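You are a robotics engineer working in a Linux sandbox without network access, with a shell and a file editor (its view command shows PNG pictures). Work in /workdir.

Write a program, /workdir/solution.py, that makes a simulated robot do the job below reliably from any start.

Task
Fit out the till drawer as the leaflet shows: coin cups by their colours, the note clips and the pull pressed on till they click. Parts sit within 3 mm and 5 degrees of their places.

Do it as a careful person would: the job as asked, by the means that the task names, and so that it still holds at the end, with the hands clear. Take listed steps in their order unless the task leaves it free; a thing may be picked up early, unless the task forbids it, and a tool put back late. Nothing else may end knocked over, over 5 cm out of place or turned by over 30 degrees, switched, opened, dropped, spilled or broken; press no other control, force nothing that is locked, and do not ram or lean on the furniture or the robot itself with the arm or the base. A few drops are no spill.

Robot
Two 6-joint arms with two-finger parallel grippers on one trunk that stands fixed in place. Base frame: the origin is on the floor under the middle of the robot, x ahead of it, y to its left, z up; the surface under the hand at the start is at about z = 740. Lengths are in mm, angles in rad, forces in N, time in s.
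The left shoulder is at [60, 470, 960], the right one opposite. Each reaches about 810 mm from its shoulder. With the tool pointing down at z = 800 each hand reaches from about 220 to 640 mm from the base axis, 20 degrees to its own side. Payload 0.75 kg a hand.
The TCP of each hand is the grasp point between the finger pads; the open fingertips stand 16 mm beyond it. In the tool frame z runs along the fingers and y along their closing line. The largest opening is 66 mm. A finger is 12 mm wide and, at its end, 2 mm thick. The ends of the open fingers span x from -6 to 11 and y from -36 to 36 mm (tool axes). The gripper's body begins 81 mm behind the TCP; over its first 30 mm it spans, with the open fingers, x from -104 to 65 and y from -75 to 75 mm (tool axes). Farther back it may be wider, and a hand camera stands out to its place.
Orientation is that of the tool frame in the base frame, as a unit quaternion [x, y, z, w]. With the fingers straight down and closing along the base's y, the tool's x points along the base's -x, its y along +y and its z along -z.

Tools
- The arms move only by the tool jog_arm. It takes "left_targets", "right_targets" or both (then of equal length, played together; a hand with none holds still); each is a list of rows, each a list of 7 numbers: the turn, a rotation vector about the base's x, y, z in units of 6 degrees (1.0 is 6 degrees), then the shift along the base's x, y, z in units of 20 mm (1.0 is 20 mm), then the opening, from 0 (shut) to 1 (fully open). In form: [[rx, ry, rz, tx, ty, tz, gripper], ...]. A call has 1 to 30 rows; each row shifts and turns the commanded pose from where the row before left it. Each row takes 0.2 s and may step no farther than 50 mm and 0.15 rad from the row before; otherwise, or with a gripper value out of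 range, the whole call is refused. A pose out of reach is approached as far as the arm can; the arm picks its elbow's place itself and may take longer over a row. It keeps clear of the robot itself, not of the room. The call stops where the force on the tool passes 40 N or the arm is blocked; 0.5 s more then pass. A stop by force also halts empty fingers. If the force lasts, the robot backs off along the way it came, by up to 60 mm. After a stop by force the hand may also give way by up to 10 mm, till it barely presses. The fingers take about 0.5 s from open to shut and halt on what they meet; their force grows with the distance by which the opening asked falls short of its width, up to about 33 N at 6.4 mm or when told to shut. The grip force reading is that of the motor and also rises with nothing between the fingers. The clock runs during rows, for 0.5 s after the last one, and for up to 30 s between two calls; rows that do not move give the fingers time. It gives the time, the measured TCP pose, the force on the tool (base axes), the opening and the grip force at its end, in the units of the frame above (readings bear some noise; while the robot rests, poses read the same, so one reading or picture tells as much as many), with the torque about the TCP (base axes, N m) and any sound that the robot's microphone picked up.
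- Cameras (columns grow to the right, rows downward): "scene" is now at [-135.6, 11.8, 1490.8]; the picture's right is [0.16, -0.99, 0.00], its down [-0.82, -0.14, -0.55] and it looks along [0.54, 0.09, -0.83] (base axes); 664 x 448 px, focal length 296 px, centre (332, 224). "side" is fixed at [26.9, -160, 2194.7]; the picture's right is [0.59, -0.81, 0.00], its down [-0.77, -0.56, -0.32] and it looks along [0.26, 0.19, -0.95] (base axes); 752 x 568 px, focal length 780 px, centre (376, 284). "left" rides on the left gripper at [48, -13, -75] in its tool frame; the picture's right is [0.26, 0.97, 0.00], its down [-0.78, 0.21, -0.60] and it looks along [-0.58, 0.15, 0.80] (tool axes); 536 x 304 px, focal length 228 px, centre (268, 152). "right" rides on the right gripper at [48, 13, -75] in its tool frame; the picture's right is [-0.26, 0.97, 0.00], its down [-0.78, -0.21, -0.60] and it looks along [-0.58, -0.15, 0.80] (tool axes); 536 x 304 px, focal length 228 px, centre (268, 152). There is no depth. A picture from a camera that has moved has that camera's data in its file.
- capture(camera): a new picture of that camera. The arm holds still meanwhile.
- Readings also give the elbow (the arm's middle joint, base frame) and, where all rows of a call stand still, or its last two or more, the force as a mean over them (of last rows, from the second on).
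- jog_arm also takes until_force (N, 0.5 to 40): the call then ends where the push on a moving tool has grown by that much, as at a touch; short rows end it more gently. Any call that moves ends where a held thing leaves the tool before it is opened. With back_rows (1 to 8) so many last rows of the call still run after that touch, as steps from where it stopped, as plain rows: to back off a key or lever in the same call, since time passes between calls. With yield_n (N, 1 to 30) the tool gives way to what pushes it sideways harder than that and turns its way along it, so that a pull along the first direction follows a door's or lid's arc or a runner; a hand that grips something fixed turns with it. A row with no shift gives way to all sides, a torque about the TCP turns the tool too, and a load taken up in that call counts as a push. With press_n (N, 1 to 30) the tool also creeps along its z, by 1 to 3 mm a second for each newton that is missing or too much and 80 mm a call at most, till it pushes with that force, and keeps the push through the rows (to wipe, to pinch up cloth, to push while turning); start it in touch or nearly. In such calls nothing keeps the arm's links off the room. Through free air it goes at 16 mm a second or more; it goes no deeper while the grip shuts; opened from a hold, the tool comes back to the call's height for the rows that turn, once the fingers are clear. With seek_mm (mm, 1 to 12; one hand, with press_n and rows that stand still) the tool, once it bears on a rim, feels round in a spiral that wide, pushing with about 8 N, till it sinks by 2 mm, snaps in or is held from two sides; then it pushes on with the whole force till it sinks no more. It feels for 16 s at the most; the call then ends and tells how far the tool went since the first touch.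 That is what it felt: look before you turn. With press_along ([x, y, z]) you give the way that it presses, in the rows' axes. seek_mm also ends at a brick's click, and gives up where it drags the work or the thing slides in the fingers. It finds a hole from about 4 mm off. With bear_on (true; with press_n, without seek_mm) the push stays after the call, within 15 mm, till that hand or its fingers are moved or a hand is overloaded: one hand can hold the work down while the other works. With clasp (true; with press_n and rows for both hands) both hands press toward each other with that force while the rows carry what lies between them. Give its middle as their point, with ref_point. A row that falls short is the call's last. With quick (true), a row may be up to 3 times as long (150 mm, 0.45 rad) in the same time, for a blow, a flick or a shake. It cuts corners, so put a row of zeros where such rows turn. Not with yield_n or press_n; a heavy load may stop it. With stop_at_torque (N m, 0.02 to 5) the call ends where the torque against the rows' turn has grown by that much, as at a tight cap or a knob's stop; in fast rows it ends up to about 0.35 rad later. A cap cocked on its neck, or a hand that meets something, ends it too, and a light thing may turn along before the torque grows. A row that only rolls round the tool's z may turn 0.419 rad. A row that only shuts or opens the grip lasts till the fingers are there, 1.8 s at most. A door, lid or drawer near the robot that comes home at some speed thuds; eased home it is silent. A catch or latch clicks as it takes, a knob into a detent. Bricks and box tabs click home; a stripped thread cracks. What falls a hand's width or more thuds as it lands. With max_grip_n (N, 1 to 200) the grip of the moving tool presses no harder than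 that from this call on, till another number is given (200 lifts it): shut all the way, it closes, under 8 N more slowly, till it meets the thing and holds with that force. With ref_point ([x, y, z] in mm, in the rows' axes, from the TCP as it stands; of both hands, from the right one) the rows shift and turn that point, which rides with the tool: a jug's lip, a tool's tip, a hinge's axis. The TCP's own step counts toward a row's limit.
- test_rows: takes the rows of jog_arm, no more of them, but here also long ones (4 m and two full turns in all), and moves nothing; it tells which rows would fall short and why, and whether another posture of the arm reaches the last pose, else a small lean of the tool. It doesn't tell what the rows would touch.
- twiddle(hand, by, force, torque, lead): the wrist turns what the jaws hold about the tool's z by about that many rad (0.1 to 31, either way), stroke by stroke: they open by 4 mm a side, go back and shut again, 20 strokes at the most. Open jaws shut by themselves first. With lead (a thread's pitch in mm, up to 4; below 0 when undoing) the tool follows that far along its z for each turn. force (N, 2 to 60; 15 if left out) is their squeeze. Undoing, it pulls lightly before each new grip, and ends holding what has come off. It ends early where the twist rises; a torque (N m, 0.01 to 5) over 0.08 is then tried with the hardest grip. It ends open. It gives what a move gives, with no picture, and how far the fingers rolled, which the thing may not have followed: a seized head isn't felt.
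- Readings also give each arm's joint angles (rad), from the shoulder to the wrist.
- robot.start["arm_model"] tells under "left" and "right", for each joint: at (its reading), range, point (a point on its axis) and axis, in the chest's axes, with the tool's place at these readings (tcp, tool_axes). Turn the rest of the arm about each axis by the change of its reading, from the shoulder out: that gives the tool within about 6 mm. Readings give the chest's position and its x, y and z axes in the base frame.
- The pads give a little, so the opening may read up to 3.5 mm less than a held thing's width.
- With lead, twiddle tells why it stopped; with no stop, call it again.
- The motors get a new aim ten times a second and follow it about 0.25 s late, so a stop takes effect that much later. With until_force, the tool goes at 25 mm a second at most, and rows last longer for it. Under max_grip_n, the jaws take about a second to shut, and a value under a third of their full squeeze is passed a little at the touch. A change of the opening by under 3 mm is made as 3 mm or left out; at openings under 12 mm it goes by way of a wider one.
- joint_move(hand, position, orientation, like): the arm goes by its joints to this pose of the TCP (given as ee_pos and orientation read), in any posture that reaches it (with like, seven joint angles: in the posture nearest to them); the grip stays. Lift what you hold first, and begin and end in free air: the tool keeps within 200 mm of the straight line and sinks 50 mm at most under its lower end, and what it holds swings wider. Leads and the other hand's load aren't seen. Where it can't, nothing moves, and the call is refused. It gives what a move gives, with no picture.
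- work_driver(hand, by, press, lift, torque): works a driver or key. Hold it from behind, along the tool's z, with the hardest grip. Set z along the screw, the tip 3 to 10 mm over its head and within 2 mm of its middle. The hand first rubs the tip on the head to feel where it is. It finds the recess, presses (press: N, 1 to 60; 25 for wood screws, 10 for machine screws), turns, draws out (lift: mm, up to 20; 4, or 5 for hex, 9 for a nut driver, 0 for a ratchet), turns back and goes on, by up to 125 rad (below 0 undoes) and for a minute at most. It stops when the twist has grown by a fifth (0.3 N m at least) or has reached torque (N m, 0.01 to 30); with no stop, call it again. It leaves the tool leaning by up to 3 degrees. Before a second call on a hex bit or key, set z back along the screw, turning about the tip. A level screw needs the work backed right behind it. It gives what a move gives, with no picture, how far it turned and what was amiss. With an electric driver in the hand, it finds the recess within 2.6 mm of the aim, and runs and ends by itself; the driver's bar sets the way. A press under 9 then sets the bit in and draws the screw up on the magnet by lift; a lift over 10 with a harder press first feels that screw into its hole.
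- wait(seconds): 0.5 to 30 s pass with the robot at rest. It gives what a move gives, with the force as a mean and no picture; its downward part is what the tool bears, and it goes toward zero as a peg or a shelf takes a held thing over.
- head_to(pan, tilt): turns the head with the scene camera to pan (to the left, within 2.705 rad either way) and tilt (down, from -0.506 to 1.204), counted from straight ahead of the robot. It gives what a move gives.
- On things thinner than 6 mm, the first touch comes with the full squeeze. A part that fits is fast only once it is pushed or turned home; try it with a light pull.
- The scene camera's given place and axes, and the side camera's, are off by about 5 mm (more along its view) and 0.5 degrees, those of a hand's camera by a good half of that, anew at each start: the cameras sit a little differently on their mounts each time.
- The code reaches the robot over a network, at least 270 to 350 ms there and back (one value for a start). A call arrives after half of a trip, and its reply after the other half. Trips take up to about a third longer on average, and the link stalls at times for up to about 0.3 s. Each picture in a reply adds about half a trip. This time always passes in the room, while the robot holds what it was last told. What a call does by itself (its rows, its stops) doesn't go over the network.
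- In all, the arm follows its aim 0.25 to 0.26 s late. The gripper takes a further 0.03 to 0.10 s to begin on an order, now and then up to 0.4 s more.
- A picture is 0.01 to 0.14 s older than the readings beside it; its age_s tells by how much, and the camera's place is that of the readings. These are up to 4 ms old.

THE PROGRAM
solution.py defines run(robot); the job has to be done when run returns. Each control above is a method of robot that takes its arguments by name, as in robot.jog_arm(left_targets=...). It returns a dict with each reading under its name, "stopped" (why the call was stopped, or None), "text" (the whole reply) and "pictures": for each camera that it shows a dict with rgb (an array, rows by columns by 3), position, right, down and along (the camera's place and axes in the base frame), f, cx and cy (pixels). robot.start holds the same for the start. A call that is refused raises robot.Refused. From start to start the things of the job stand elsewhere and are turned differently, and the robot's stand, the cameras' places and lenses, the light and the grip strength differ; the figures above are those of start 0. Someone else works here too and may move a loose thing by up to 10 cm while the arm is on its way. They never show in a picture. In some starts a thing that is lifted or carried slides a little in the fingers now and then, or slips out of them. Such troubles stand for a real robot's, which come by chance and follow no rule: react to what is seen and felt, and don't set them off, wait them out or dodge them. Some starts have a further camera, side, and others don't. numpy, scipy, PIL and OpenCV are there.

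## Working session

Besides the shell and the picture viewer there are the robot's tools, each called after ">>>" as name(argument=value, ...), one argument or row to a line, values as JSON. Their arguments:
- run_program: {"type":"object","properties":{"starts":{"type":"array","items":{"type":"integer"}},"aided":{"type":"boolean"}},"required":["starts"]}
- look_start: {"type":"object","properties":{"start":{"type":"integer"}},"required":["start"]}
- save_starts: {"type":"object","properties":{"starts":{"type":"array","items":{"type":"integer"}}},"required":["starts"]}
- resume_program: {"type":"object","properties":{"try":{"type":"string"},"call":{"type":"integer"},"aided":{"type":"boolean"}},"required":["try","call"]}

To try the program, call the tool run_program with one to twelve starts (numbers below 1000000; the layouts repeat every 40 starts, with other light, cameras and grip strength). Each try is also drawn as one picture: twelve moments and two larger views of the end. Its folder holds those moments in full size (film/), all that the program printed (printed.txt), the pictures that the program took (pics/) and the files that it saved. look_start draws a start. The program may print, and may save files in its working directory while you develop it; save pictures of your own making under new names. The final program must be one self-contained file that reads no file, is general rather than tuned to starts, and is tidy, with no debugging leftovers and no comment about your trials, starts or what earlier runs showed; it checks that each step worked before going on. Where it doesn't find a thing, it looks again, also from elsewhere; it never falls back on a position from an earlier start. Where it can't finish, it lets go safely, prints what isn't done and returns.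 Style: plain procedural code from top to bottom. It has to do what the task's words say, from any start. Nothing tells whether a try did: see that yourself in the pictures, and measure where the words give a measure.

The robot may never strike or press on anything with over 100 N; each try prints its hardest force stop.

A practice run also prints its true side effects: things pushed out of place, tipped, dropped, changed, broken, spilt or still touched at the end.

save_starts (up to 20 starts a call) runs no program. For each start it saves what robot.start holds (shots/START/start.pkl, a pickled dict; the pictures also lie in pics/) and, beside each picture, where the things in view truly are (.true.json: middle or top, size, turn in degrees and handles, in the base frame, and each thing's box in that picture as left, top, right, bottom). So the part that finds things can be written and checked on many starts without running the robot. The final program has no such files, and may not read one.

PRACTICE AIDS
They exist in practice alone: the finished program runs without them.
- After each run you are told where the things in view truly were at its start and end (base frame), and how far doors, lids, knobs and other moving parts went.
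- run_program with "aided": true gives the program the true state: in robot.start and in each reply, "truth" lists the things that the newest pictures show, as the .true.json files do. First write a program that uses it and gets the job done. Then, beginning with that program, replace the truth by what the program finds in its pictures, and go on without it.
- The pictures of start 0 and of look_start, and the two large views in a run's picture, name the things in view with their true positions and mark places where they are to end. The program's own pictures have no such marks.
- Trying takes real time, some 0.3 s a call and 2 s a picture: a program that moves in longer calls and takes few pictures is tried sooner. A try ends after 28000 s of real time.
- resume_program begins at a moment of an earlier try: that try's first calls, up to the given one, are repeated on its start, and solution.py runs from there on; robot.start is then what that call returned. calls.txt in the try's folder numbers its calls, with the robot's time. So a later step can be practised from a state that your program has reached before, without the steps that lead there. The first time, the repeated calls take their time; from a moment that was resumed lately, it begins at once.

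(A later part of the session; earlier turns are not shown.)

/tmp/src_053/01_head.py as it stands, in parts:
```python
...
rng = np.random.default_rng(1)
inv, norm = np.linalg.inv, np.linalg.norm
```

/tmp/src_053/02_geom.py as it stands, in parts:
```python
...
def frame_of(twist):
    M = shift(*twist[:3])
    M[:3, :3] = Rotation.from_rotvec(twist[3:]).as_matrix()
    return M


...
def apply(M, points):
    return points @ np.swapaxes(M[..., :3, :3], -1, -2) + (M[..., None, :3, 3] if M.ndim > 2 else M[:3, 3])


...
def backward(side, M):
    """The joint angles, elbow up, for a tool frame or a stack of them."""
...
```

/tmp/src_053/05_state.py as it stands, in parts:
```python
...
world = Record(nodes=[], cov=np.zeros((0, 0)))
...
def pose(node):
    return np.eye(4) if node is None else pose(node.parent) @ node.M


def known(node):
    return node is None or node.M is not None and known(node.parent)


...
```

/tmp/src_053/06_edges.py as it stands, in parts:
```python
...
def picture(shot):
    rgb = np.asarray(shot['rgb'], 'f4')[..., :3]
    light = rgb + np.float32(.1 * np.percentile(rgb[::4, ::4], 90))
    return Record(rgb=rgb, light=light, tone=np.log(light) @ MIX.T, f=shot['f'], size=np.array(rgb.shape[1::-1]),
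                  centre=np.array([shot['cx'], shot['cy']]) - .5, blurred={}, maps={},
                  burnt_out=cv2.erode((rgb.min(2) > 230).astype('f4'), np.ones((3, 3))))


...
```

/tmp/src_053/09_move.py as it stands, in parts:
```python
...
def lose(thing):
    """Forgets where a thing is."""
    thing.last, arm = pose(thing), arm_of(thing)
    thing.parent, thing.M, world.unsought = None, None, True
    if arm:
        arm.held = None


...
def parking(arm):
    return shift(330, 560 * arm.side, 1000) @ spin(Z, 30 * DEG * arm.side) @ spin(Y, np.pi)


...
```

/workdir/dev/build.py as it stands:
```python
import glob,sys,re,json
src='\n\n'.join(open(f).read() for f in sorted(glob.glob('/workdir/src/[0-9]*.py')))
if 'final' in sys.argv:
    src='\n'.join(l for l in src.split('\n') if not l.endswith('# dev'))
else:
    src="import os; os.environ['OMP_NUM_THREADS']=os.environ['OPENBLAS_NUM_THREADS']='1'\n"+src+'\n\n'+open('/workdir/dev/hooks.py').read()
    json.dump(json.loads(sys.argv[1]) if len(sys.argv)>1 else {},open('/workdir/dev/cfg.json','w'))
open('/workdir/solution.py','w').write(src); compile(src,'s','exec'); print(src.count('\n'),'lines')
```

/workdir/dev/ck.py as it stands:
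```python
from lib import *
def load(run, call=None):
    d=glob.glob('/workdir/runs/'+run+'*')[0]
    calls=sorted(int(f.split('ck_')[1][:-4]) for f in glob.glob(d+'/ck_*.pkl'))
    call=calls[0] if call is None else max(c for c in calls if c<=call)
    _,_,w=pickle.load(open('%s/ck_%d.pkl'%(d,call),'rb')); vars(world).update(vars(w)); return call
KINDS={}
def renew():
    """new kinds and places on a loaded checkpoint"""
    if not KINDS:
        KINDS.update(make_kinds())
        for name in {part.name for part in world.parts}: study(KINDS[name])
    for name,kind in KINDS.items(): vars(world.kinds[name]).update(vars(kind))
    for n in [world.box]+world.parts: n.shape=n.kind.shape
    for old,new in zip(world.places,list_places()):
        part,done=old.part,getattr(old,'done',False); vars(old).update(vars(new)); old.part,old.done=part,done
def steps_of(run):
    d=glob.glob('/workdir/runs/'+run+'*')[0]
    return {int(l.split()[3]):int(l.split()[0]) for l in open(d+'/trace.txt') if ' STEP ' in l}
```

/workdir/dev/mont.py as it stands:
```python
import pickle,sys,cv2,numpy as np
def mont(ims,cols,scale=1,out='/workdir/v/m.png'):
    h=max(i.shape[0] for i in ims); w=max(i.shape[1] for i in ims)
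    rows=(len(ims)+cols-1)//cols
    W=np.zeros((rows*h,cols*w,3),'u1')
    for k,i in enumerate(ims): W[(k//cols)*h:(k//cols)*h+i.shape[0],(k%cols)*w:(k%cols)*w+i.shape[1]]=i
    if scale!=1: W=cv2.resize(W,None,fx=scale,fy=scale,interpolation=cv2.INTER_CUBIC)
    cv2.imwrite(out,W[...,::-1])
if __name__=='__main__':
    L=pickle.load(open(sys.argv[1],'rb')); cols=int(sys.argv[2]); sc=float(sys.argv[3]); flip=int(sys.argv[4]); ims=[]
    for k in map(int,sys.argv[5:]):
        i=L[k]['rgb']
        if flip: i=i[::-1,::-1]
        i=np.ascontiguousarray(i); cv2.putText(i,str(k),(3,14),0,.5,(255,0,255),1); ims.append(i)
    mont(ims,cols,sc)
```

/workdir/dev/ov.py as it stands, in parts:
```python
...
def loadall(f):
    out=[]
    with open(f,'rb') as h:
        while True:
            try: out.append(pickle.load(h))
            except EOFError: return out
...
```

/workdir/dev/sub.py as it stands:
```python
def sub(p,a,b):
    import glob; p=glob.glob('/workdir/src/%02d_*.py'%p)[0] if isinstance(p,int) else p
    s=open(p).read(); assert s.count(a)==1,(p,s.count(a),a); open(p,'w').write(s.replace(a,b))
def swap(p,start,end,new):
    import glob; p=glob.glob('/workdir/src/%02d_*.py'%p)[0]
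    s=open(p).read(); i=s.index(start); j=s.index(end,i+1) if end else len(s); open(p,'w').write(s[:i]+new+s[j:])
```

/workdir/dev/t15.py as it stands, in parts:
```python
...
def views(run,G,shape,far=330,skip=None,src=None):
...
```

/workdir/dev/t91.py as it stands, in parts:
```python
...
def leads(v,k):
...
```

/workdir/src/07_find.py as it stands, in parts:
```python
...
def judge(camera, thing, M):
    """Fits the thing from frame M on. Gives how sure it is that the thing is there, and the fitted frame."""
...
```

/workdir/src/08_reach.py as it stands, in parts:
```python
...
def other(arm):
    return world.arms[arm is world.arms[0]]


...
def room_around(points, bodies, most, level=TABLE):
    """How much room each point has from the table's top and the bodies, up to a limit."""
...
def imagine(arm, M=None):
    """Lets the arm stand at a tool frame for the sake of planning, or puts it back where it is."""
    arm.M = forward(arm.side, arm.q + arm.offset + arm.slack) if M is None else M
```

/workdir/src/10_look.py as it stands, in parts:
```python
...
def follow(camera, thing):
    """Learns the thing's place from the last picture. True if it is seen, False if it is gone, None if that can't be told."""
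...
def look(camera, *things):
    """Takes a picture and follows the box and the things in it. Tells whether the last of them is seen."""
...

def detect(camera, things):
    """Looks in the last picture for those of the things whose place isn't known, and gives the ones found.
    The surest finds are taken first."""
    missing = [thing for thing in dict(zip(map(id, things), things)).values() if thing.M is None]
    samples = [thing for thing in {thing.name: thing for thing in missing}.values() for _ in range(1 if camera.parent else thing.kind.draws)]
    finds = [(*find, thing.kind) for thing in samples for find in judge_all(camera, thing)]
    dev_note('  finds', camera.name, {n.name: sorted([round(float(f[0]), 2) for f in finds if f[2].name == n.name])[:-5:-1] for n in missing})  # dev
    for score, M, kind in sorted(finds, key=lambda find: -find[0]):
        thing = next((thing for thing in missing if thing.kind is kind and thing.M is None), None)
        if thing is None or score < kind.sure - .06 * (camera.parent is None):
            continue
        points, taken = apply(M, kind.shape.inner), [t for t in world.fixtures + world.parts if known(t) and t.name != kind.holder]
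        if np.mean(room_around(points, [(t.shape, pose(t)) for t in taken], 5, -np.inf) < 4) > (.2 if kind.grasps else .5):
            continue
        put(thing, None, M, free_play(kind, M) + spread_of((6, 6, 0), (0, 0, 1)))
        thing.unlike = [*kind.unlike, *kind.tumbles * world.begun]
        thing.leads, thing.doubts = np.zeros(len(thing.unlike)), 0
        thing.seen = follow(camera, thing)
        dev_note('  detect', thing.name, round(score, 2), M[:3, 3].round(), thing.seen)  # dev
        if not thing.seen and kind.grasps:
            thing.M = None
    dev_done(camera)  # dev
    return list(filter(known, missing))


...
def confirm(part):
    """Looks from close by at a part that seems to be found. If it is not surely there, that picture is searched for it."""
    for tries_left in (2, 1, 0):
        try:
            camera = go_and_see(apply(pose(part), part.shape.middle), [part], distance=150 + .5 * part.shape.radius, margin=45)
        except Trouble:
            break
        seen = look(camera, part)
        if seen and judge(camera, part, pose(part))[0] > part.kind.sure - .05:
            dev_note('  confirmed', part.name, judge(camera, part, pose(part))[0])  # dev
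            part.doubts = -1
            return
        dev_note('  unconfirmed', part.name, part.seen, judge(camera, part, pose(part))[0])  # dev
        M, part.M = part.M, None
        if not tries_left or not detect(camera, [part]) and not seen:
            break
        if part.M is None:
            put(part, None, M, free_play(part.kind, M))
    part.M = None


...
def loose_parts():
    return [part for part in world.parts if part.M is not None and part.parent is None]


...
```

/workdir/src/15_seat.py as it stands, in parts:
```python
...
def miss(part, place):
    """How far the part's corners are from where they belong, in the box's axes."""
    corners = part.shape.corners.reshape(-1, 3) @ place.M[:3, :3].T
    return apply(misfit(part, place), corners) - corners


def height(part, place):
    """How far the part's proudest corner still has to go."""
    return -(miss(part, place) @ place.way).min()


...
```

View /workdir/v/m.png

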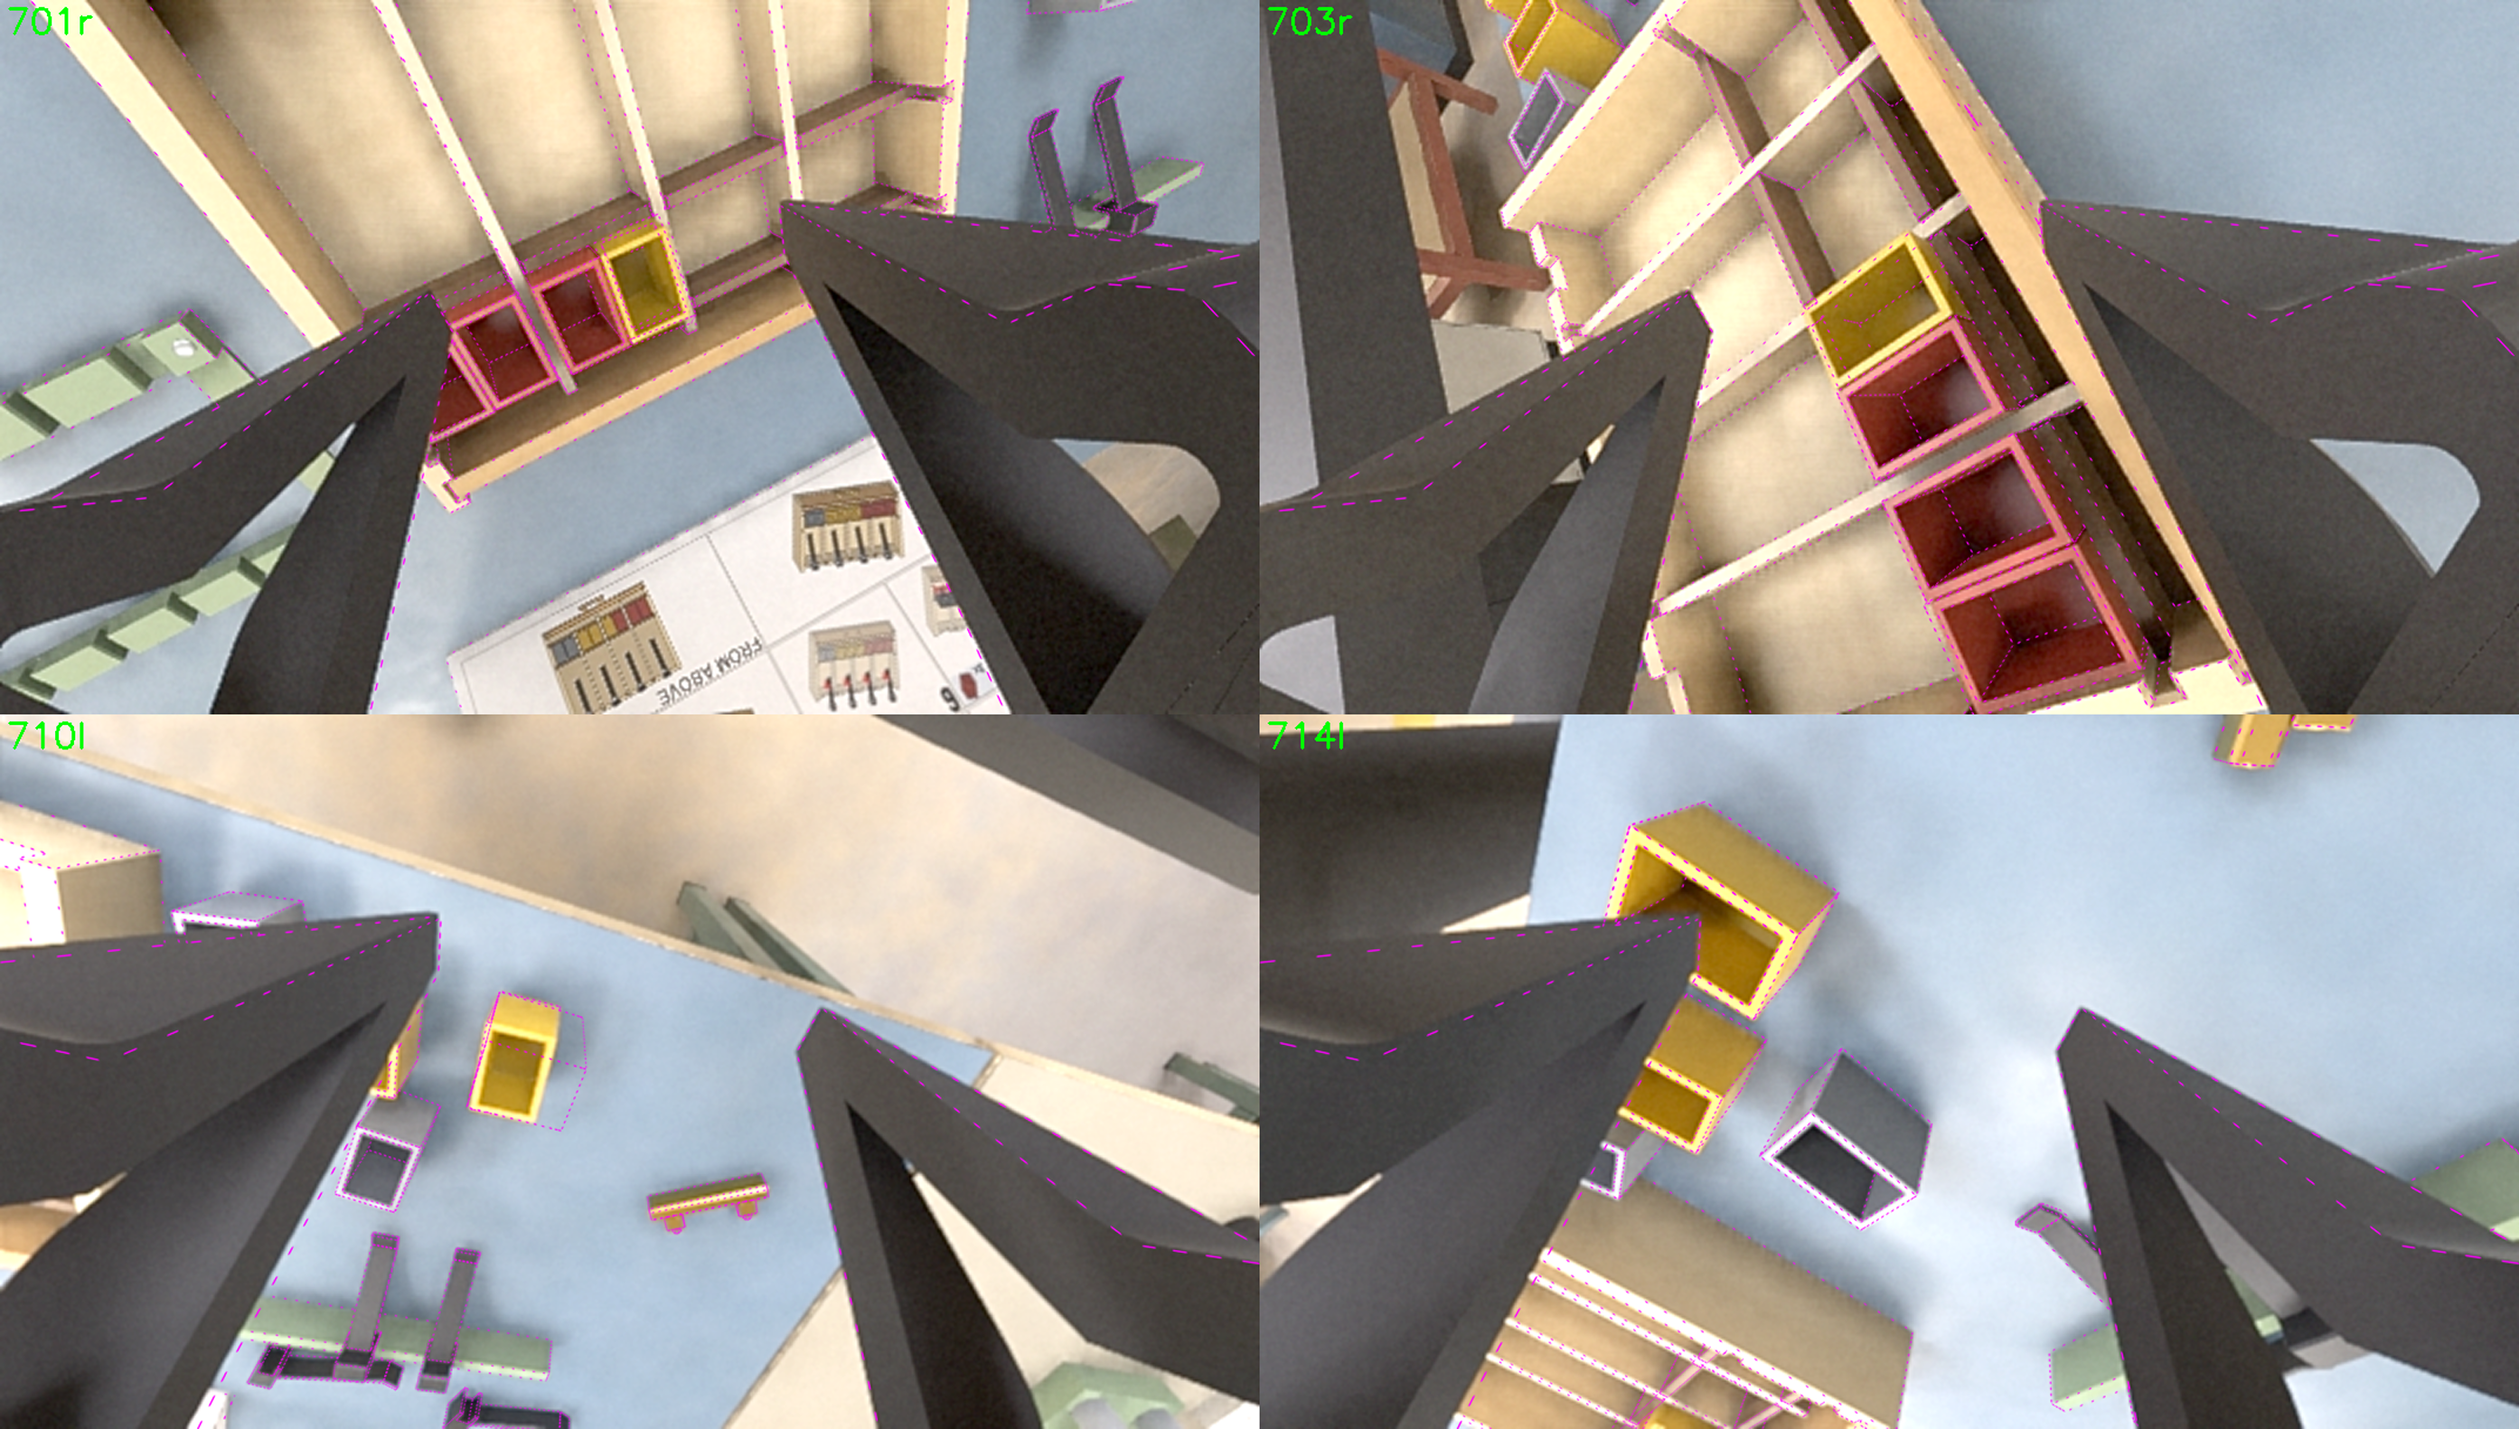

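```bash
cd /workdir/dev && cat > e4.py <<'E'
from sub import *
sub(10,'''def detect(camera, things):''','''def overlaps(thing, M):
    """Whether the thing at frame M would take up the room of others. It may stand close against those that are seated."""
    points, others = apply(M, thing.shape.inner), [t for t in world.fixtures + world.parts if known(t) and t is not thing]
    near = [room_around(points, [(t.shape, pose(t))], 5, -np.inf) < (.5 if t.parent is world.box else 4) for t in others if t.name != thing.kind.holder]
    return np.mean(np.any(near, 0)) > (.2 if thing.kind.grasps else .5)


def detect(camera, things):''')
sub(10,'''        if thing is None or score < kind.sure - .06 * (camera.parent is None):
            continue
        points, taken = apply(M, kind.shape.inner), [t for t in world.fixtures + world.parts if known(t) and t.name != kind.holder]
        if np.mean(room_around(points, [(t.shape, pose(t)) for t in taken], 5, -np.inf) < 4) > (.2 if kind.grasps else .5):
            continue
''','''        if thing is None or score < kind.sure - .06 * (camera.parent is None) or overlaps(thing, M):
            continue
''')
sub(10,'''        if not thing.seen and kind.grasps:
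''','''        if kind.grasps and (not thing.seen or overlaps(thing, pose(thing))):
''')
sub(10,'''        seen = look(camera, part)
        if seen and judge''','''        seen = look(camera, part) and not overlaps(part, pose(part))
        if seen and judge''')
E
python3 e4.py && cd .. && python3 dev/build.py '{"limit":800,"fails":1}' && cd dev && cat > t97.py <<'E'
from ck import *
# how the overlap test treats each seated part, and doubles of them, in finished runs
rows={}
for run in ['055_start194','055_start195','055_start196','055_start197','055_start199','055_start200']:
    load(run,9999)
    def frac(thing,M,but):
        points, others = apply(M, thing.shape.inner), [t for t in world.fixtures + world.parts if known(t) and t is not but]
        near = [room_around(points, [(t.shape, pose(t))], 5, -np.inf) < (.5 if t.parent is world.box else 4) for t in others if t.name != thing.kind.holder]
        return np.mean(np.any(near, 0))
    for pl in world.places:
        if pl.part is None: continue
        p=pl.part
        for _ in range(15):
            M=pose(p)@frame_of(rng.normal(size=6)*[.8,.8,1.5,.01,.01,.01])@p.kind.alike[-1]
            rows.setdefault(p.name,[]).append((frac(p,M,p),frac(p,M,None)))
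for k,v in rows.items():
    v=np.array(v); print(k,'own',np.percentile(v[:,0],[50,90,99]).round(2),'double',np.percentile(v[:,1],[1,10,50]).round(2))
E
python3 t97.py; sed -n 1,150p hooks.py
```

```text
2846 lines
long divider own [0.03 0.18 0.33] double [0.56 0.88 0.98]
short divider own [0.04 0.14 0.18] double [0.68 0.85 0.96]
front own [0.14 0.14 0.15] double [0.95 0.96 1.  ]
red cup own [0.03 0.13 0.21] double [0.58 0.78 0.92]
yellow cup own [0.02 0.08 0.16] double [0.64 0.77 0.93]
grey cup own [0.05 0.18 0.24] double [0.65 0.76 0.94]
note clip own [0. 0. 0.] double [0.34 0.59 0.87]
pull own [0.21 0.24 0.25] double [0.89 0.94 1.  ]
# ---- dev hooks (not in the final program)
import os, pickle, time, sys, glob, json, traceback
np.set_printoptions(precision=2, suppress=True, linewidth=170)
class DevStop(BaseException): pass
DEV = Record(begun=0., calls=0, t=0., out=None, pics=[], jogs=[], last=None, truth=None, n=0, t0=time.time())
def dev_note(*a):
    if DEV.out is None: DEV.out = open('trace.txt', 'w')
    print('%d %.0f' % (DEV.calls, DEV.t), *[round(float(x), 2) if isinstance(x, (float, np.floating)) else x for x in a], file=DEV.out, flush=True)
def dev_robot(robot):
    def wrap(name):
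        def call(**kw):
            r = getattr(robot, name)(**kw); DEV.calls += 1; DEV.t = r.get('time_s', DEV.t); DEV.last = r
            odd = {k: v for k, v in r.items() if v is not None and k not in robot.start and k not in ("truth", "taken", "pictures") and v != "" and 'joints allow' not in k and 'mean' not in k and 'so far' not in k}
            if 'click' in r['text'] or 'sound' in r['text']: dev_note('SOUND', [l for l in r['text'].split('\n') if 'click' in l or 'sound' in l])
            if odd or r.get('stopped'): dev_note('  reply', name, r.get('stopped'), odd)
            if DEV.t - DEV.begun > CFG.get('limit', 500): dev_note('LIMIT'); raise DevStop()
            return r
        return call
    return Record(start=robot.start, Refused=robot.Refused, **{n: wrap(n) for n in ('jog_arm', 'capture', 'joint_move', 'head_to', 'wait')})
def dev_reply(arm, rows, reply): pass
def dev_jog(arm, touching):
    r = DEV.last
    with open('jogs.pkl', 'ab') as f: pickle.dump(dict(call=DEV.calls, side=arm.side, aim=arm.aim, want=arm.want, q=arm.q, way=arm.way, sag=arm.sag, touching=touching, synced=arm.synced, held=arm.held and arm.held.name, F=np.r_[r[arm.name + '_wrist_force'], r[arm.name + '_wrist_torque']]), f)
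def dev_snap(camera, reply):
    DEV.n += 1; DEV.shot = reply['pictures'][camera.name]; DEV.truth = reply.get('truth'); os.makedirs('v', exist_ok=True)
    cv2.imwrite('v/%d.png' % DEV.calls, np.asarray(DEV.shot['rgb'])[..., 2::-1]); DEV.piccall = DEV.calls
def dev_done(camera):
    with open('views.pkl', 'ab') as f:
        pickle.dump(dict(call=DEV.piccall, cam=camera.name, C=pose(camera), f=DEV.shot['f'], cx=DEV.shot['cx'], cy=DEV.shot['cy'], truth=DEV.truth,
                         bodies=[(n.name + ('%d' % (n.M[1, 3] > 0 or n is n.parent.fingers[1]) if 'finger' in n.name else ''), pose(n)) for n in world.nodes if n.shape is not None and known(n)]), f)
def dev_fit(camera, thing, f, tag=''):
    if f is not None: dev_note('    fit', camera.name[0], thing.name, tag, 'n%d s%.2f w%.2f u%.0f' % (f.count, f.score, f.weakest, f.surprise), 'd%.1f' % norm(f.twist[:3]), '' if quality(f) > thing.kind.fair else 'BAD')
def dev_truth(tag):
    if not DEV.truth: return
    for t in DEV.truth:
        c = [n for n in [world.box] + world.parts if known(n) and n.name.split()[-1] == t['name'].split()[-1]]
        if not c: continue
        d = [apply(pose(n), np.array([0, 0, 27.]) if n is world.box else np.zeros(3)) - t['centre'] for n in c]; k = np.argmin(norm(d, axis=1))
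        if c[k] is world.box or c[k].parent is not None or in_box(pose(c[k])[:3, 3]): dev_note('    truth', tag, t['name'], d[k].round(1), t['yaw'], t['tilt'])
CFG = json.load(open('/workdir/dev/cfg.json'))
def dev_step(k):
    steps = CFG.get('steps')
    if steps is not None and k not in steps and k >= 0: return False
    dev_note('STEP', k, world.places[k].kind.name, 'cpu %.0f' % time.process_time(), 'real %.0f' % (time.time() - DEV.t0))
    robot, world.robot = world.robot, None; DEV.begun = DEV.t
    for n in world.nodes:
        if hasattr(n, 'pic'): n.pic = Record(f=n.pic.f, size=n.pic.size, centre=n.pic.centre)
    with open('ck_%d.pkl' % DEV.calls, 'wb') as f: pickle.dump((DEV.calls, DEV.t, world), f)
    open('ck_%d_%.1f.t' % (DEV.calls, DEV.t), 'w'); world.robot = robot
    return True
def dev_resume(robot):
    if robot.start['time_s'] < 1: return False
    src = CFG['resume']
    DEV.calls, DEV.t, w = pickle.load(open('/workdir/runs/%s/ck_%d.pkl' % tuple(src), 'rb'))
    vars(world).update(vars(w)); world.robot = robot; DEV.begun = DEV.t
    exec(CFG.get('exec', ''))
    if CFG.get("rekind"):
        for old, new in zip(world.places, list_places()): vars(old).update({**vars(new), "part": old.part, "done": old.done, "mate": new.mate and world.places[old.number - 1]})
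        for name, kind in make_kinds().items(): vars(world.kinds[name]).update(vars(kind))
        for n in [world.box] + world.parts: n.shape = n.kind.shape; n.inspected = False
        for name in {part.name for part in world.parts}: study(world.kinds[name])
    return True
def dev_survey():
    for arm in world.arms: park(arm)
    snap(world.scene); dev_done(world.scene); out = []
    for t in DEV.truth or []:
        c = [n for n in [world.box] + world.parts if known(n) and n.name.split()[-1] == t['name'].split()[-1] and ('divider' not in n.name or n.name == t['name'])]
        if not c: out.append(t['name'] + ' MISSING'); continue
        d = [apply(pose(n), n.shape.middle) - t['centre'] for n in c]; k = np.argmin(norm(d, axis=1))
        out.append('%s%s %.0f' % (t['name'].split()[-1][0], '' if certainty(c[k]) > 3 else '?', norm(d[k])))
    print('SURVEY t=%.0f' % DEV.t, ' '.join(out), 'unknown:', [n.name for n in world.fixtures + world.parts if not known(n)])
real_travel = travel; DEV.dropped = set()
def travel(arm, M):
    if arm.held and id(arm.held) not in DEV.dropped and np.random.random() < CFG.get('drop', 0) * (1 + 5 * (arm.held.name == 'pull')) and arm.synced:
        DEV.dropped.add(id(arm.held))
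        path = paced(arm.side, route(arm, backward(arm.side, M)), 32)
        jog(arm, path[:np.random.randint(1, min(len(path), CFG.get('far', 99)) + 1)]); part = arm.held
        dev_note('MARK', 'DROP', pose(part)[:3, 3].round())
        lose(part); set_fingers(arm, 66); send(standing(arm, 3))
        raise Trouble('a part slipped out of the fingers')
    real_travel(arm, M)
def dev_state():
    return ' '.join('%d%s' % (p.number, '' if p.done else '!') for p in world.places if p.number in CFG.get('steps', range(19)))
def run(robot):
    global print
    robot = dev_robot(robot); say = print; times = []
    print = lambda *a, **k: say(*a, **k) if 'file' in k or 'SURVEY' in str(a[0]) else None
    try:
        if not dev_resume(robot):
            set_up(robot)
            if not any(try_to(survey) for _ in range(5)): return
            dev_step(-2)
            any(try_to(bring_box, world.places) is not None for _ in range(3))
        for k, place in enumerate(world.places):
            if not place.done and dev_step(k):
                try:
                    while not place.done and place.tries < 35:
                        now = place.mate if place.mate and not place.mate.done else place
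                        if now.tries >= 35: break
                        work_on(now)
                except DevStop:
                    DEV.begun = DEV.t; try_to(recover)
                except Exception:
                    dev_note('CRASH', traceback.format_exc()); say('CRASH', traceback.format_exc()[-300:]); try_to(recover)
                times.append('%d%s:%.0f' % (k, '' if place.done else '!!', DEV.t))
                if not place.done and (CFG.get('halt') or sum('!' in t for t in times) >= CFG.get('fails', 3)): break
        dev_step(-1)
        if known(world.box) and over_table(apply(pose(world.box), RIM)).min() < -15:
            any(try_to(bring_box, []) is not None for _ in range(3))
        any(try_to(rest_arms) for _ in range(3))
        snap(world.scene); dev_done(world.scene)
    except DevStop: pass
    finally: say(' '.join(times))
```

```bash
cd /workdir/dev && cat > e5.py <<'E'
from sub import *
swap(10,'''    points, others = apply(M, thing.shape.inner)''','''

def detect(''','''    points, taken = apply(M, thing.shape.inner), 0
    for body in world.fixtures + world.parts:
        if known(body) and body is not thing and body.name != thing.kind.holder:
            room = room_around(points, [(body.shape, pose(body))], 5, -np.inf)
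            taken = np.maximum(taken, .6 * (room < .5) if body.parent is world.box else room < 4)
    return np.mean(taken) > (.2 if thing.kind.grasps else .5)
''')
E
python3 e5.py && cd .. && python3 dev/build.py '{"limit":800,"fails":1}' && cd dev && cat > t98.py <<'E'
from ck import *
from ov import loadall
import lib
run='055_start192'; d='/workdir/runs/'+run
V={v['call']:v for v in loadall(d+'/views.pkl')}
for call in (701,701,703,703,710,710,712):
    load(run,685)
    for k in world.kinds.values(): k.draws=2
    v=V[call]; v['rgb']=cv2.imread(f'{d}/v/{call}.png')[...,::-1]
    arm=[a for a in world.arms if a.name==v['cam']][0]; cam=arm.camera
    arm.M=v['C']@inv(cam.M); other(arm).M=parking(other(arm)); cam.pic=picture(v)
    ys=[p for p in loose_parts() if p.name=='yellow cup']
    gone=min(ys,key=lambda p:norm(pose(p)[:2,3]-[371,237])); lose(gone)
    box=dict(v['bodies'])['box']; world.box.M=box
    follow(cam,world.box)
    for p in loose_parts(): follow(cam,p)
    f=detect(cam,[gone]); pl=world.places[9]
    print(call,[ (pose(p)[:3,3].round(), p.leads.round(), round(height(p,pl),1), np.abs(miss(p,pl)).max().round(1), round(judge(cam,p,pose(p))[0],2)) for p in f])
E
python3 t98.py
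```

```text
2849 linesTraceback (most recent call last):
  File "/workdir/dev/t98.py", line 15, in <module>
    follow(cam,world.box)
    ~~~~~~^^^^^^^^^^^^^^^
  File "/workdir/src/10_look.py", line 104, in follow
    fit = best_fit(camera, thing)
  File "/workdir/src/10_look.py", line 45, in best_fit
    dev_fit(camera, thing, fit)  # dev
    ^^^^^^^
NameError: name 'dev_fit' is not defined. Did you mean: 'best_fit'?
```

```bash
cd /workdir/dev && cat lib.py; sed -i 's/^import lib$/import lib\nlib.dev_fit=lib.dev_done=lambda *a: None/' t98.py && python3 t98.py
```

```text
"""loads src/*.py into this namespace, plus drawing helpers"""
import os; os.environ['OMP_NUM_THREADS']=os.environ['OPENBLAS_NUM_THREADS']='1'
import glob,pickle,time,sys
for _f in sorted(glob.glob('/workdir/src/[0-9]*.py')): exec(compile(open(_f).read(),_f,'exec'))
np.set_printoptions(precision=2,suppress=True,linewidth=170)
from mont import mont
def overlay(pic,bodies,show=None,scale=2,gamma=.7,up=np.array([0,0,-1.])):
    im=cv2.resize((np.clip(pic.rgb/np.percentile(pic.rgb,98),0,1)**gamma*255).astype('u1'),None,fx=scale,fy=scale,interpolation=cv2.INTER_CUBIC)
    sc=stage(pic,bodies,up)
    for k,(s,M) in enumerate(bodies):
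        if show is not None and k not in show: continue
        P=apply(M,s.points); ok=P[:,2]>15; uv=project(pic,P); ok&=(uv>0).all(1)&(uv<pic.size).all(1)
        if not ok.any(): continue
        P=P[ok]; tn=s.tangents[ok]@M[:3,:3].T; v=trace(pic,sc,uv[ok])[0]>P[:,2]-.3
        for a,b in zip(project(pic,(P-.45*tn)[v]),project(pic,(P+.45*tn)[v])):
            cv2.line(im,tuple((((a+.5)*scale-.5)*16).astype(int).tolist()),tuple((((b+.5)*scale-.5)*16).astype(int).tolist()),(255,0,255),1,cv2.LINE_AA,4)
    return im
def campose(p):
    M=shift(*p['position']); M[:3,:3]=Rotation.from_matrix(np.array([p['right'],p['down'],p['along']]).T).as_matrix(); return M
def mount0(s):
    r=np.array([.256*s,.9667,0]); a=np.array([-.577,.1528*s,.8022]); M=shift(48,-13.3*s,-74.2); M[:3,:3]=Rotation.from_matrix(np.array([r,np.cross(a,r),a]).T).as_matrix(); return M
def shapefit(build,b,free,colour,groups,iters=5,step=2.5,wide=2.,lim=2.):
    """groups: list of dict(views=[dict(pic,M (camera<-group frame),arg,others)], G (group frame->shape, refined), S prior cov)"""
    b=dict(b)
    for it in range(iters):
        cache={}; H=np.eye(len(free))*.02; g=np.zeros(len(free)); sc=[]; keep=[]
        for gr in groups:
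            gr.setdefault('t',np.zeros(6)); A=inv(gr['S']); ga=-A@gr['t']; B=np.zeros((6,len(free)))
            for v in gr['views']:
                arg=v.get('arg')
                if arg not in cache:
                    mk=lambda b:build(b) if arg is None else build(b,arg)
                    P0=mk(b); S=solid(P0,colour,step); rows=edge_samples(P0,step)
                    pts=lambda P:np.array([P[k][i]+(P[k][j]-P[k][i])*t for k,i,j,t in rows])
                    base=pts(P0); from scipy.spatial import cKDTree; ix=cKDTree(base).query(S.points)[1]
                    cache[arg]=S,np.stack([(pts(mk({**b,k:b[k]+.01}))-base)[ix]/.01 for k in free],2)
                S,dP=cache[arg]; M=v['M']@gr['G']@frame_of(gr['t']); v['body']=(S,M); up=v.get('up',np.array([0,0,-1.]))
                if 'own' in v:
                    f=fit_edges(v['pic'],S,M,v['own'],v.get('others',[]),up)
                    if f is None: continue
                    M=M@frame_of(f.twist); v['body']=(S,M)
                e=visible_edges(v['pic'],S,M,v.get('others',[]),up)
                if len(e.index)<10: continue
                s=max(.8,wide*.6**it); off,st=edge_peaks(v['pic'],e,int(3*s+2))
                w=st*np.exp(-.5*(off/s)**2); W=w.sum(1); y=(w*off).sum(1)/(W+1e-12); W=W/(W+.15); sc.append(W.mean()); v['score']=W.mean(); W=W/(2+len(W)/60)
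                Js=np.einsum('ni,nik->nk',e.slope[:,:3],dP[e.index]); J=e.slope; Wm=np.diag(W)
                if 'own' in v:
                    y=y+J@f.twist; Wm=Wm-Wm@J@inv(J.T@Wm@J+inv(v['own']))@J.T@Wm
                A=A+J.T@Wm@J; ga+=J.T@Wm@y; B+=J.T@Wm@Js; H+=Js.T@Wm@Js; g+=Js.T@Wm@y
            H-=B.T@inv(A)@B; g-=B.T@inv(A)@ga; keep.append((gr,A,ga,B))
        d=np.clip(np.linalg.solve(H,g),-lim,lim)
        for gr,A,ga,B in keep: gr['t']=gr['t']+np.linalg.solve(A,ga-B@d)
        for k,x in zip(free,d): b[k]=round(b[k]+float(x),2)
    print(np.percentile(sc,[10,50,90]),' '.join(f'{k}={b[k]}±{s:.1f}' for k,s in zip(free,np.sqrt(np.diag(inv(H))))))
    return b
def SD(*a): return np.diag(np.array(a,float)*[1,1,1,DEG,DEG,DEG])**2
def setup0(start):
    world.nodes=[]; world.cov=np.zeros((0,0))
    world.upper_arm=solid([block(-30,85,-35,35,-20,330)],'black',12); world.forearm=solid([block(-30,30,-35,35,-30,320)],'black',12)
    world.arms=[add_arm('left',1,start),add_arm('right',-1,start)]
    return {a.name:a for a in world.arms}
def fake_start(L):
    st=dict(next(p for p in L if 'left_ee_pos' in p['state'])['state']); st['pictures']={}
    for h,s in(('left',1),('right',-1)):
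        C=forward(s,read_joints(st,h,s))@mount0(s); st['pictures'][h]=dict(position=C[:3,3],right=C[:3,0],down=C[:3,1],along=C[:3,2])
    return st
def truthpose(t): return shift(*t['centre'])@spin(Z,t['yaw']*DEG)Traceback (most recent call last):
  File "/workdir/dev/t98.py", line 18, in <module>
    f=detect(cam,[gone]); pl=world.places[9]
  File "/workdir/src/10_look.py", line 143, in detect
    dev_note('  finds', camera.name, {n.name: sorted([round(float(f[0]), 2) for f in finds if f[2].name == n.name])[:-5:-1] for n in missing})  # dev
    ^^^^^^^^
NameError: name 'dev_note' is not defined. Did you mean: 'dev_done'?
```

```bash
cd /workdir/dev && sed -i 's/lib.dev_fit=lib.dev_done=/lib.dev_note=lib.dev_fit=lib.dev_done=/' t98.py && python3 t98.py
```

```text
701 [(array([ 424., -636.,  746.]), array([-0., -0.,  0.,  0., -0.,  0.,  0.,  0.,  0.,  0.,  0.]), np.float64(24.0), np.float64(646.7), np.float64(0.56))]
701 [(array([ 425., -631.,  749.]), array([-0.,  0., -0.,  0., -0.,  0.,  0.,  0.,  0.,  0.,  0.]), np.float64(25.3), np.float64(625.3), np.float64(0.51))]
703 []
703 []
710 []
710 []
712 []
```

```bash
cd /workdir/dev && python3 - <<'E'
s=open('t98.py').read()
s=s.replace("arm.M=v['C']@inv(cam.M); other(arm).M=parking(other(arm)); cam.pic=picture(v)","cam.pic=picture(v)\n    for a,M in ((arm,v['C']@inv(cam.M)),(other(arm),parking(other(arm)))): a.q=backward(a.side,M)-a.offset-a.slack; imagine(a)")
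open('t98.py','w').write(s)
E
python3 t98.py
```

```text
701 [(array([485., -38., 768.]), array([12., 21., 21., 20., 24., 23., 43., 40., 44., 35., 30.]), np.float64(2.7), np.float64(4.5), np.float64(0.59))]
701 [(array([485., -38., 768.]), array([12., 22., 11., 19., 23., 25., 44., 40., 44., 26., 30.]), np.float64(2.7), np.float64(4.6), np.float64(0.58))]
703 [(array([489., -34., 764.]), array([11., 22., 21., 16., 10., 14., 18., 20., 20., 18., 23.]), np.float64(0.1), np.float64(8.5), np.float64(0.57))]
703 [(array([489., -35., 764.]), array([12., 20., 20., 11.,  9., 12., 19., 21., 24., 24., 24.]), np.float64(0.5), np.float64(8.0), np.float64(0.61))]
710 []
710 []
712 [(array([367., 239., 760.]), array([15., 25., 25., 26., 26., 34., 36., 37., 37., 36., 37.]), np.float64(-7.5), np.float64(279.5), np.float64(0.57))]
```

```bash
cd /workdir/dev && for r in ../runs/055_*; do echo "== $r"; grep "TROUBLE\|CRASH\|MARK [A-OQ-Z]\|STEP\|force" $r/trace.txt | sed -e 's/ cpu.*//' | awk '{ if ($3=="STEP") {s=$4} else { $2=""; printf "[%s] %s; ", s, $0 } }' | sed -e 's/TROUBLE //g; s/a part slipped out of the fingers/slip/g; s/MARK //g' | cut -c1-1100; echo; done
```

```text
== ../runs/055_start180
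[7] 390  the red cup is not where it was; [7] 407  DROP [401. 232. 842.]; [7] 409  slip; [7] 464  the red cup does not go in beside its mate; [8] 513  no way to take a red cup and get it to its place; [8] 515  the red cup can be neither taken nor shifted; [16] 869  DROP [499. 130. 863.]; [16] 871  slip; [18] 987  DROP [307. -46. 838.]; [18] 989  slip; 

== ../runs/055_start183
[-2] 78  the pull is not where it was; [-2] 93  the fingers met something on the way to the red cup; [16] 855  DROP [404. -59. 886.]; [16] 857  slip; [17] 904  no way to take a note clip and get it to its place; [17] 908  NUDGE [-88. 15. 0.] 41.16; [17] 915  stopped in row 17 (left hand): the held thing left the tool; the commanded pose is now the measured one; [17] 988  reply jog_arm stopped in row 7 (right hand): the force on the tool passed its limit at 45 N (the readings are from after the stop); the commanded pose is now the measured one {'stopped in row 7 (right hand)': 'the force on the tool passed its limit at 45 N (the readings are from after the stop); the commanded pose is now the measured one'}; 

== ../runs/055_start191
[8] 543  CLOSE1.6; [16] 935  the fingers met something on the way to the note clip; 

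== ../runs/055_start192
[6] 585  CLOSE1.6; [9] 695  DROP [488. -37. 839.]; [9] 697  slip; [9] 740  the yellow cup does not go in beside its mate; [9] 798  the yellow cup does not go in beside its mate; [9] 835  the yellow cup does not go in beside its mate; [9] 858  the yellow cup does not go in beside its mate; [9] 879  the yellow cup does not go in beside its mate; [9] 896  the yellow cup is not where it was; [9] 1001  the yellow cup does not go in beside its mate; [9] 1024  the yellow cup does not go in beside its mate; [9] 1053  the yellow cup does not go in beside its mate; 

== ../runs/055_start193
[-2] 100  DROP [ 477. -118. 833.]; [-2] 102  slip; [1] 271  the long divider does not go in; [17] 1097  no way to take a note clip and get it to its place; [17] 1100  NUDGE [ 0. 68. 0.] 42.99; [17] 1115  no way to take a note clip and get it to its place; [17] 1117  NUDGE [-2. 51. 0.] 29.87; 

== ../runs/055_start194
[0] 89  slip; [1] 142  slip; [12] 655  CLOSE2.1; 

== ../runs/055_start195
[15] 781  the fingers met something on the way to the note clip; [18] 960  stopped in row 6 (left hand): the arm was blocked; the commanded pose is now the measured one; [18] 961  stopped in row 6 (left hand): the arm was blocked; the commanded pose is now the measured one; 

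== ../runs/055_start196
[1] 139  the fingers met something on the way to the long divider; 

== ../runs/055_start197
[17] 795  no way to take a note clip and get it to its place; [17] 799  NUDGE [-52. -1. 0.] 50.34; 

== ../runs/055_start198
[10] 550  CLOSE1.4; [11] 593  the yellow cup does not go in beside its mate; [15] 814  DROP [521. 53. 868.]; [15] 816  slip; 

== ../runs/055_start199
[-2] 76  the pull is not where it was; [6] 432  CLOSE3.7; [18] 930  DROP [415. 124. 832.]; [18] 932  slip; 

== ../runs/055_start200
[-2] 85  DROP [373. 50. 828.]; [-2] 87  slip; [6] 545  slip; [6] 605  CLOSE1.8; [18] 1108  the fingers met something on the way to the pull; 
```

```bash
cd /workdir/dev && grep -v " fit \|truth\|way round" ../runs/055_start183/trace.txt | awk '$1>=900 && $1<=1060' | cut -c1-170 | head -90; echo; grep -v " fit \|truth" ../runs/055_start180/trace.txt | awk '$1>=513 && $1<=530' | cut -c1-170 | head -30
```

```text
904 1914 RESULT note clip True True [-0.02 -0.38 -0.74] [0.17 0.06 0.22]
904 1914 STEP 17 note clip cpu 87 real 3357
904 1914 pick cost inf ['note clip', 'left'] [np.int64(0), 13]
904 1914 TROUBLE no way to take a note clip and get it to its place
908 1923 MARK NUDGE [-88.  15.   0.] 41.16
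915 1945   reply jog_arm stopped in row 17 (left hand): the held thing left the tool; the commanded pose is now the measured one {'stopped in row 17 (left hand)': 'the he
915 1945 TROUBLE stopped in row 17 (left hand): the held thing left the tool; the commanded pose is now the measured one
919 1953   finds scene {}
921 1958   finds left {}
921 1958   finds left {'note clip': [0.71, 0.48, 0.47, 0.41]}
921 1958   detect note clip 0.71 [597.  60. 750.] True
923 1962   confirmed note clip 0.63
923 1962 pick cost 15.58 ['note clip', 'left'] [np.int64(115), 13]
930 1974 closed left note clip 16.4 15.3
931 1976 direct [inf]
931 1976 change 6.06 12.86
940 1991 closed right note clip 16.4 15.6
943 1998 direct [inf]
943 1998 change 14.06 12.25
949 2011 pick cost 0.18 ['note clip', 'right'] [np.int64(54), 13]
957 2023 closed right note clip 16.4 16.1
958 2025 direct [0.06]
958 2025 change 14.06 14.25
962 2032 doubt 0.49
964 2035 aim [ 0.6   0.11 12.65] [ 0.88  0.21 12.84]
966 2038 aim [ 0.09  0.67 11.81] [ 0.37  0.99 12.44]
968 2041 aim [-0.35 -0.84 14.8 ] [-0.19 -0.71 15.11]
971 2056 pressed 2.75 [0.0, -1.1, 4.9]
972 2056 height [-0.44 -0.26  2.28] [-0.14  0.01  2.82]
973 2060 pressed 2.91 [-1.2, -2.8, 11.6]
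974 2060 height [-0.51 -0.35  2.44] [ 0.12 -0.01  3.01]
975 2063 pushed [-5.1, -7.8, 29.0]
981 2072 RESULT note clip True False [-0.49 -0.57 -3.41] [ 5.21  0.96 -0.01]
988 2085   reply jog_arm stopped in row 7 (right hand): the force on the tool passed its limit at 45 N (the readings are from after the stop); the commanded pose is now t
988 2085 pushed [-1.4, -2.8, 1.0]
997 2099 RESULT note clip True False [-2.53 -1.14 -2.5 ] [12.75  0.8   5.77]
1002 2110 pushed [0.2, 0.4, 1.6]
1011 2122 RESULT note clip True False [-3.68 -2.48 -3.01] [13.27  1.43  9.99]
1016 2130 pushed [1.5, 1.4, 2.2]
1025 2143 RESULT note clip True False [-2.37 -2.5  -3.7 ] [12.57  0.01  4.63]
1025 2143 pick cost 0.62 ['note clip', 'right'] [np.int64(55), 13]
1032 2153 closed right note clip 16.4 15.3
1033 2156 direct [0.26]
1033 2156 change 14.06 14.38
1037 2161 doubt 0.4
1039 2164 aim [-2.04  0.55 12.93] [-1.21  0.71 13.  ]
1041 2168 aim [-0.58  0.73 13.08] [-0.09  0.89 13.24]
1044 2182 pressed 2.42 [0.6, -0.4, 4.0]
1045 2182 height [ 2.23 -0.12  2.26] [2.42 0.06 2.63]
1046 2186   reply jog_arm None {'heard': 'snap'}
1046 2186 pressed -1.81 [-3.2, -2.7, 11.7]
1047 2186 height [ 1.32 -0.24 -1.61] [ 1.83 -0.01 -1.05]
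1053 2195 RESULT note clip True True [ 0.11 -0.36 -0.3 ] [ 0.76 -0.02  0.42]
1053 2195 STEP 18 pull cpu 101 real 3991
1053 2195 pick cost 3.48 ['pull', 'left'] [np.int64(71), 13]

513 1033 RESULT red cup True False [-0.77 -0.35  0.49] [0.44 0.51 1.61]
513 1033 STEP 8 red cup cpu 64 real 1718
513 1033 pick cost inf ['red cup', 'left'] [np.int64(0), 13]
513 1033 TROUBLE no way to take a red cup and get it to its place
515 1037   way round red cup [3.2] [6.4]
515 1037 TROUBLE the red cup can be neither taken nor shifted
519 1049   finds scene {}
521 1054   finds right {}
521 1054   finds right {'red cup': [0.32, 0.32, 0.31, 0.27]}
524 1060   finds left {}
524 1060   finds left {'red cup': []}
526 1063   finds left {}
526 1063   finds left {'red cup': []}
528 1066   finds left {}
528 1066   finds left {'red cup': [0.7, 0.4, 0.35, 0.3]}
528 1066   way round red cup [15.8 16.5 19.  12.7 10.4  8.8 20.8 29.5 15.9 21.1 30.9] [15.8 16.5 19.  12.7 10.4  8.8 20.8 29.5 15.9 21.1 30.9]
528 1066   detect red cup 0.7 [194. 264. 760.] True
530 1070   way round red cup [22.5 27.2 30.7 40.  37.3 33.1 44.1 51.6 41.5 38.  53. ] [38.3 43.8 49.7 52.6 47.6 41.9 64.9 81.2 57.4 59.2 83.9]
530 1070   confirmed red cup 0.69
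530 1070 pick cost 4.79 ['red cup', 'left'] [np.int64(268), 13]
```

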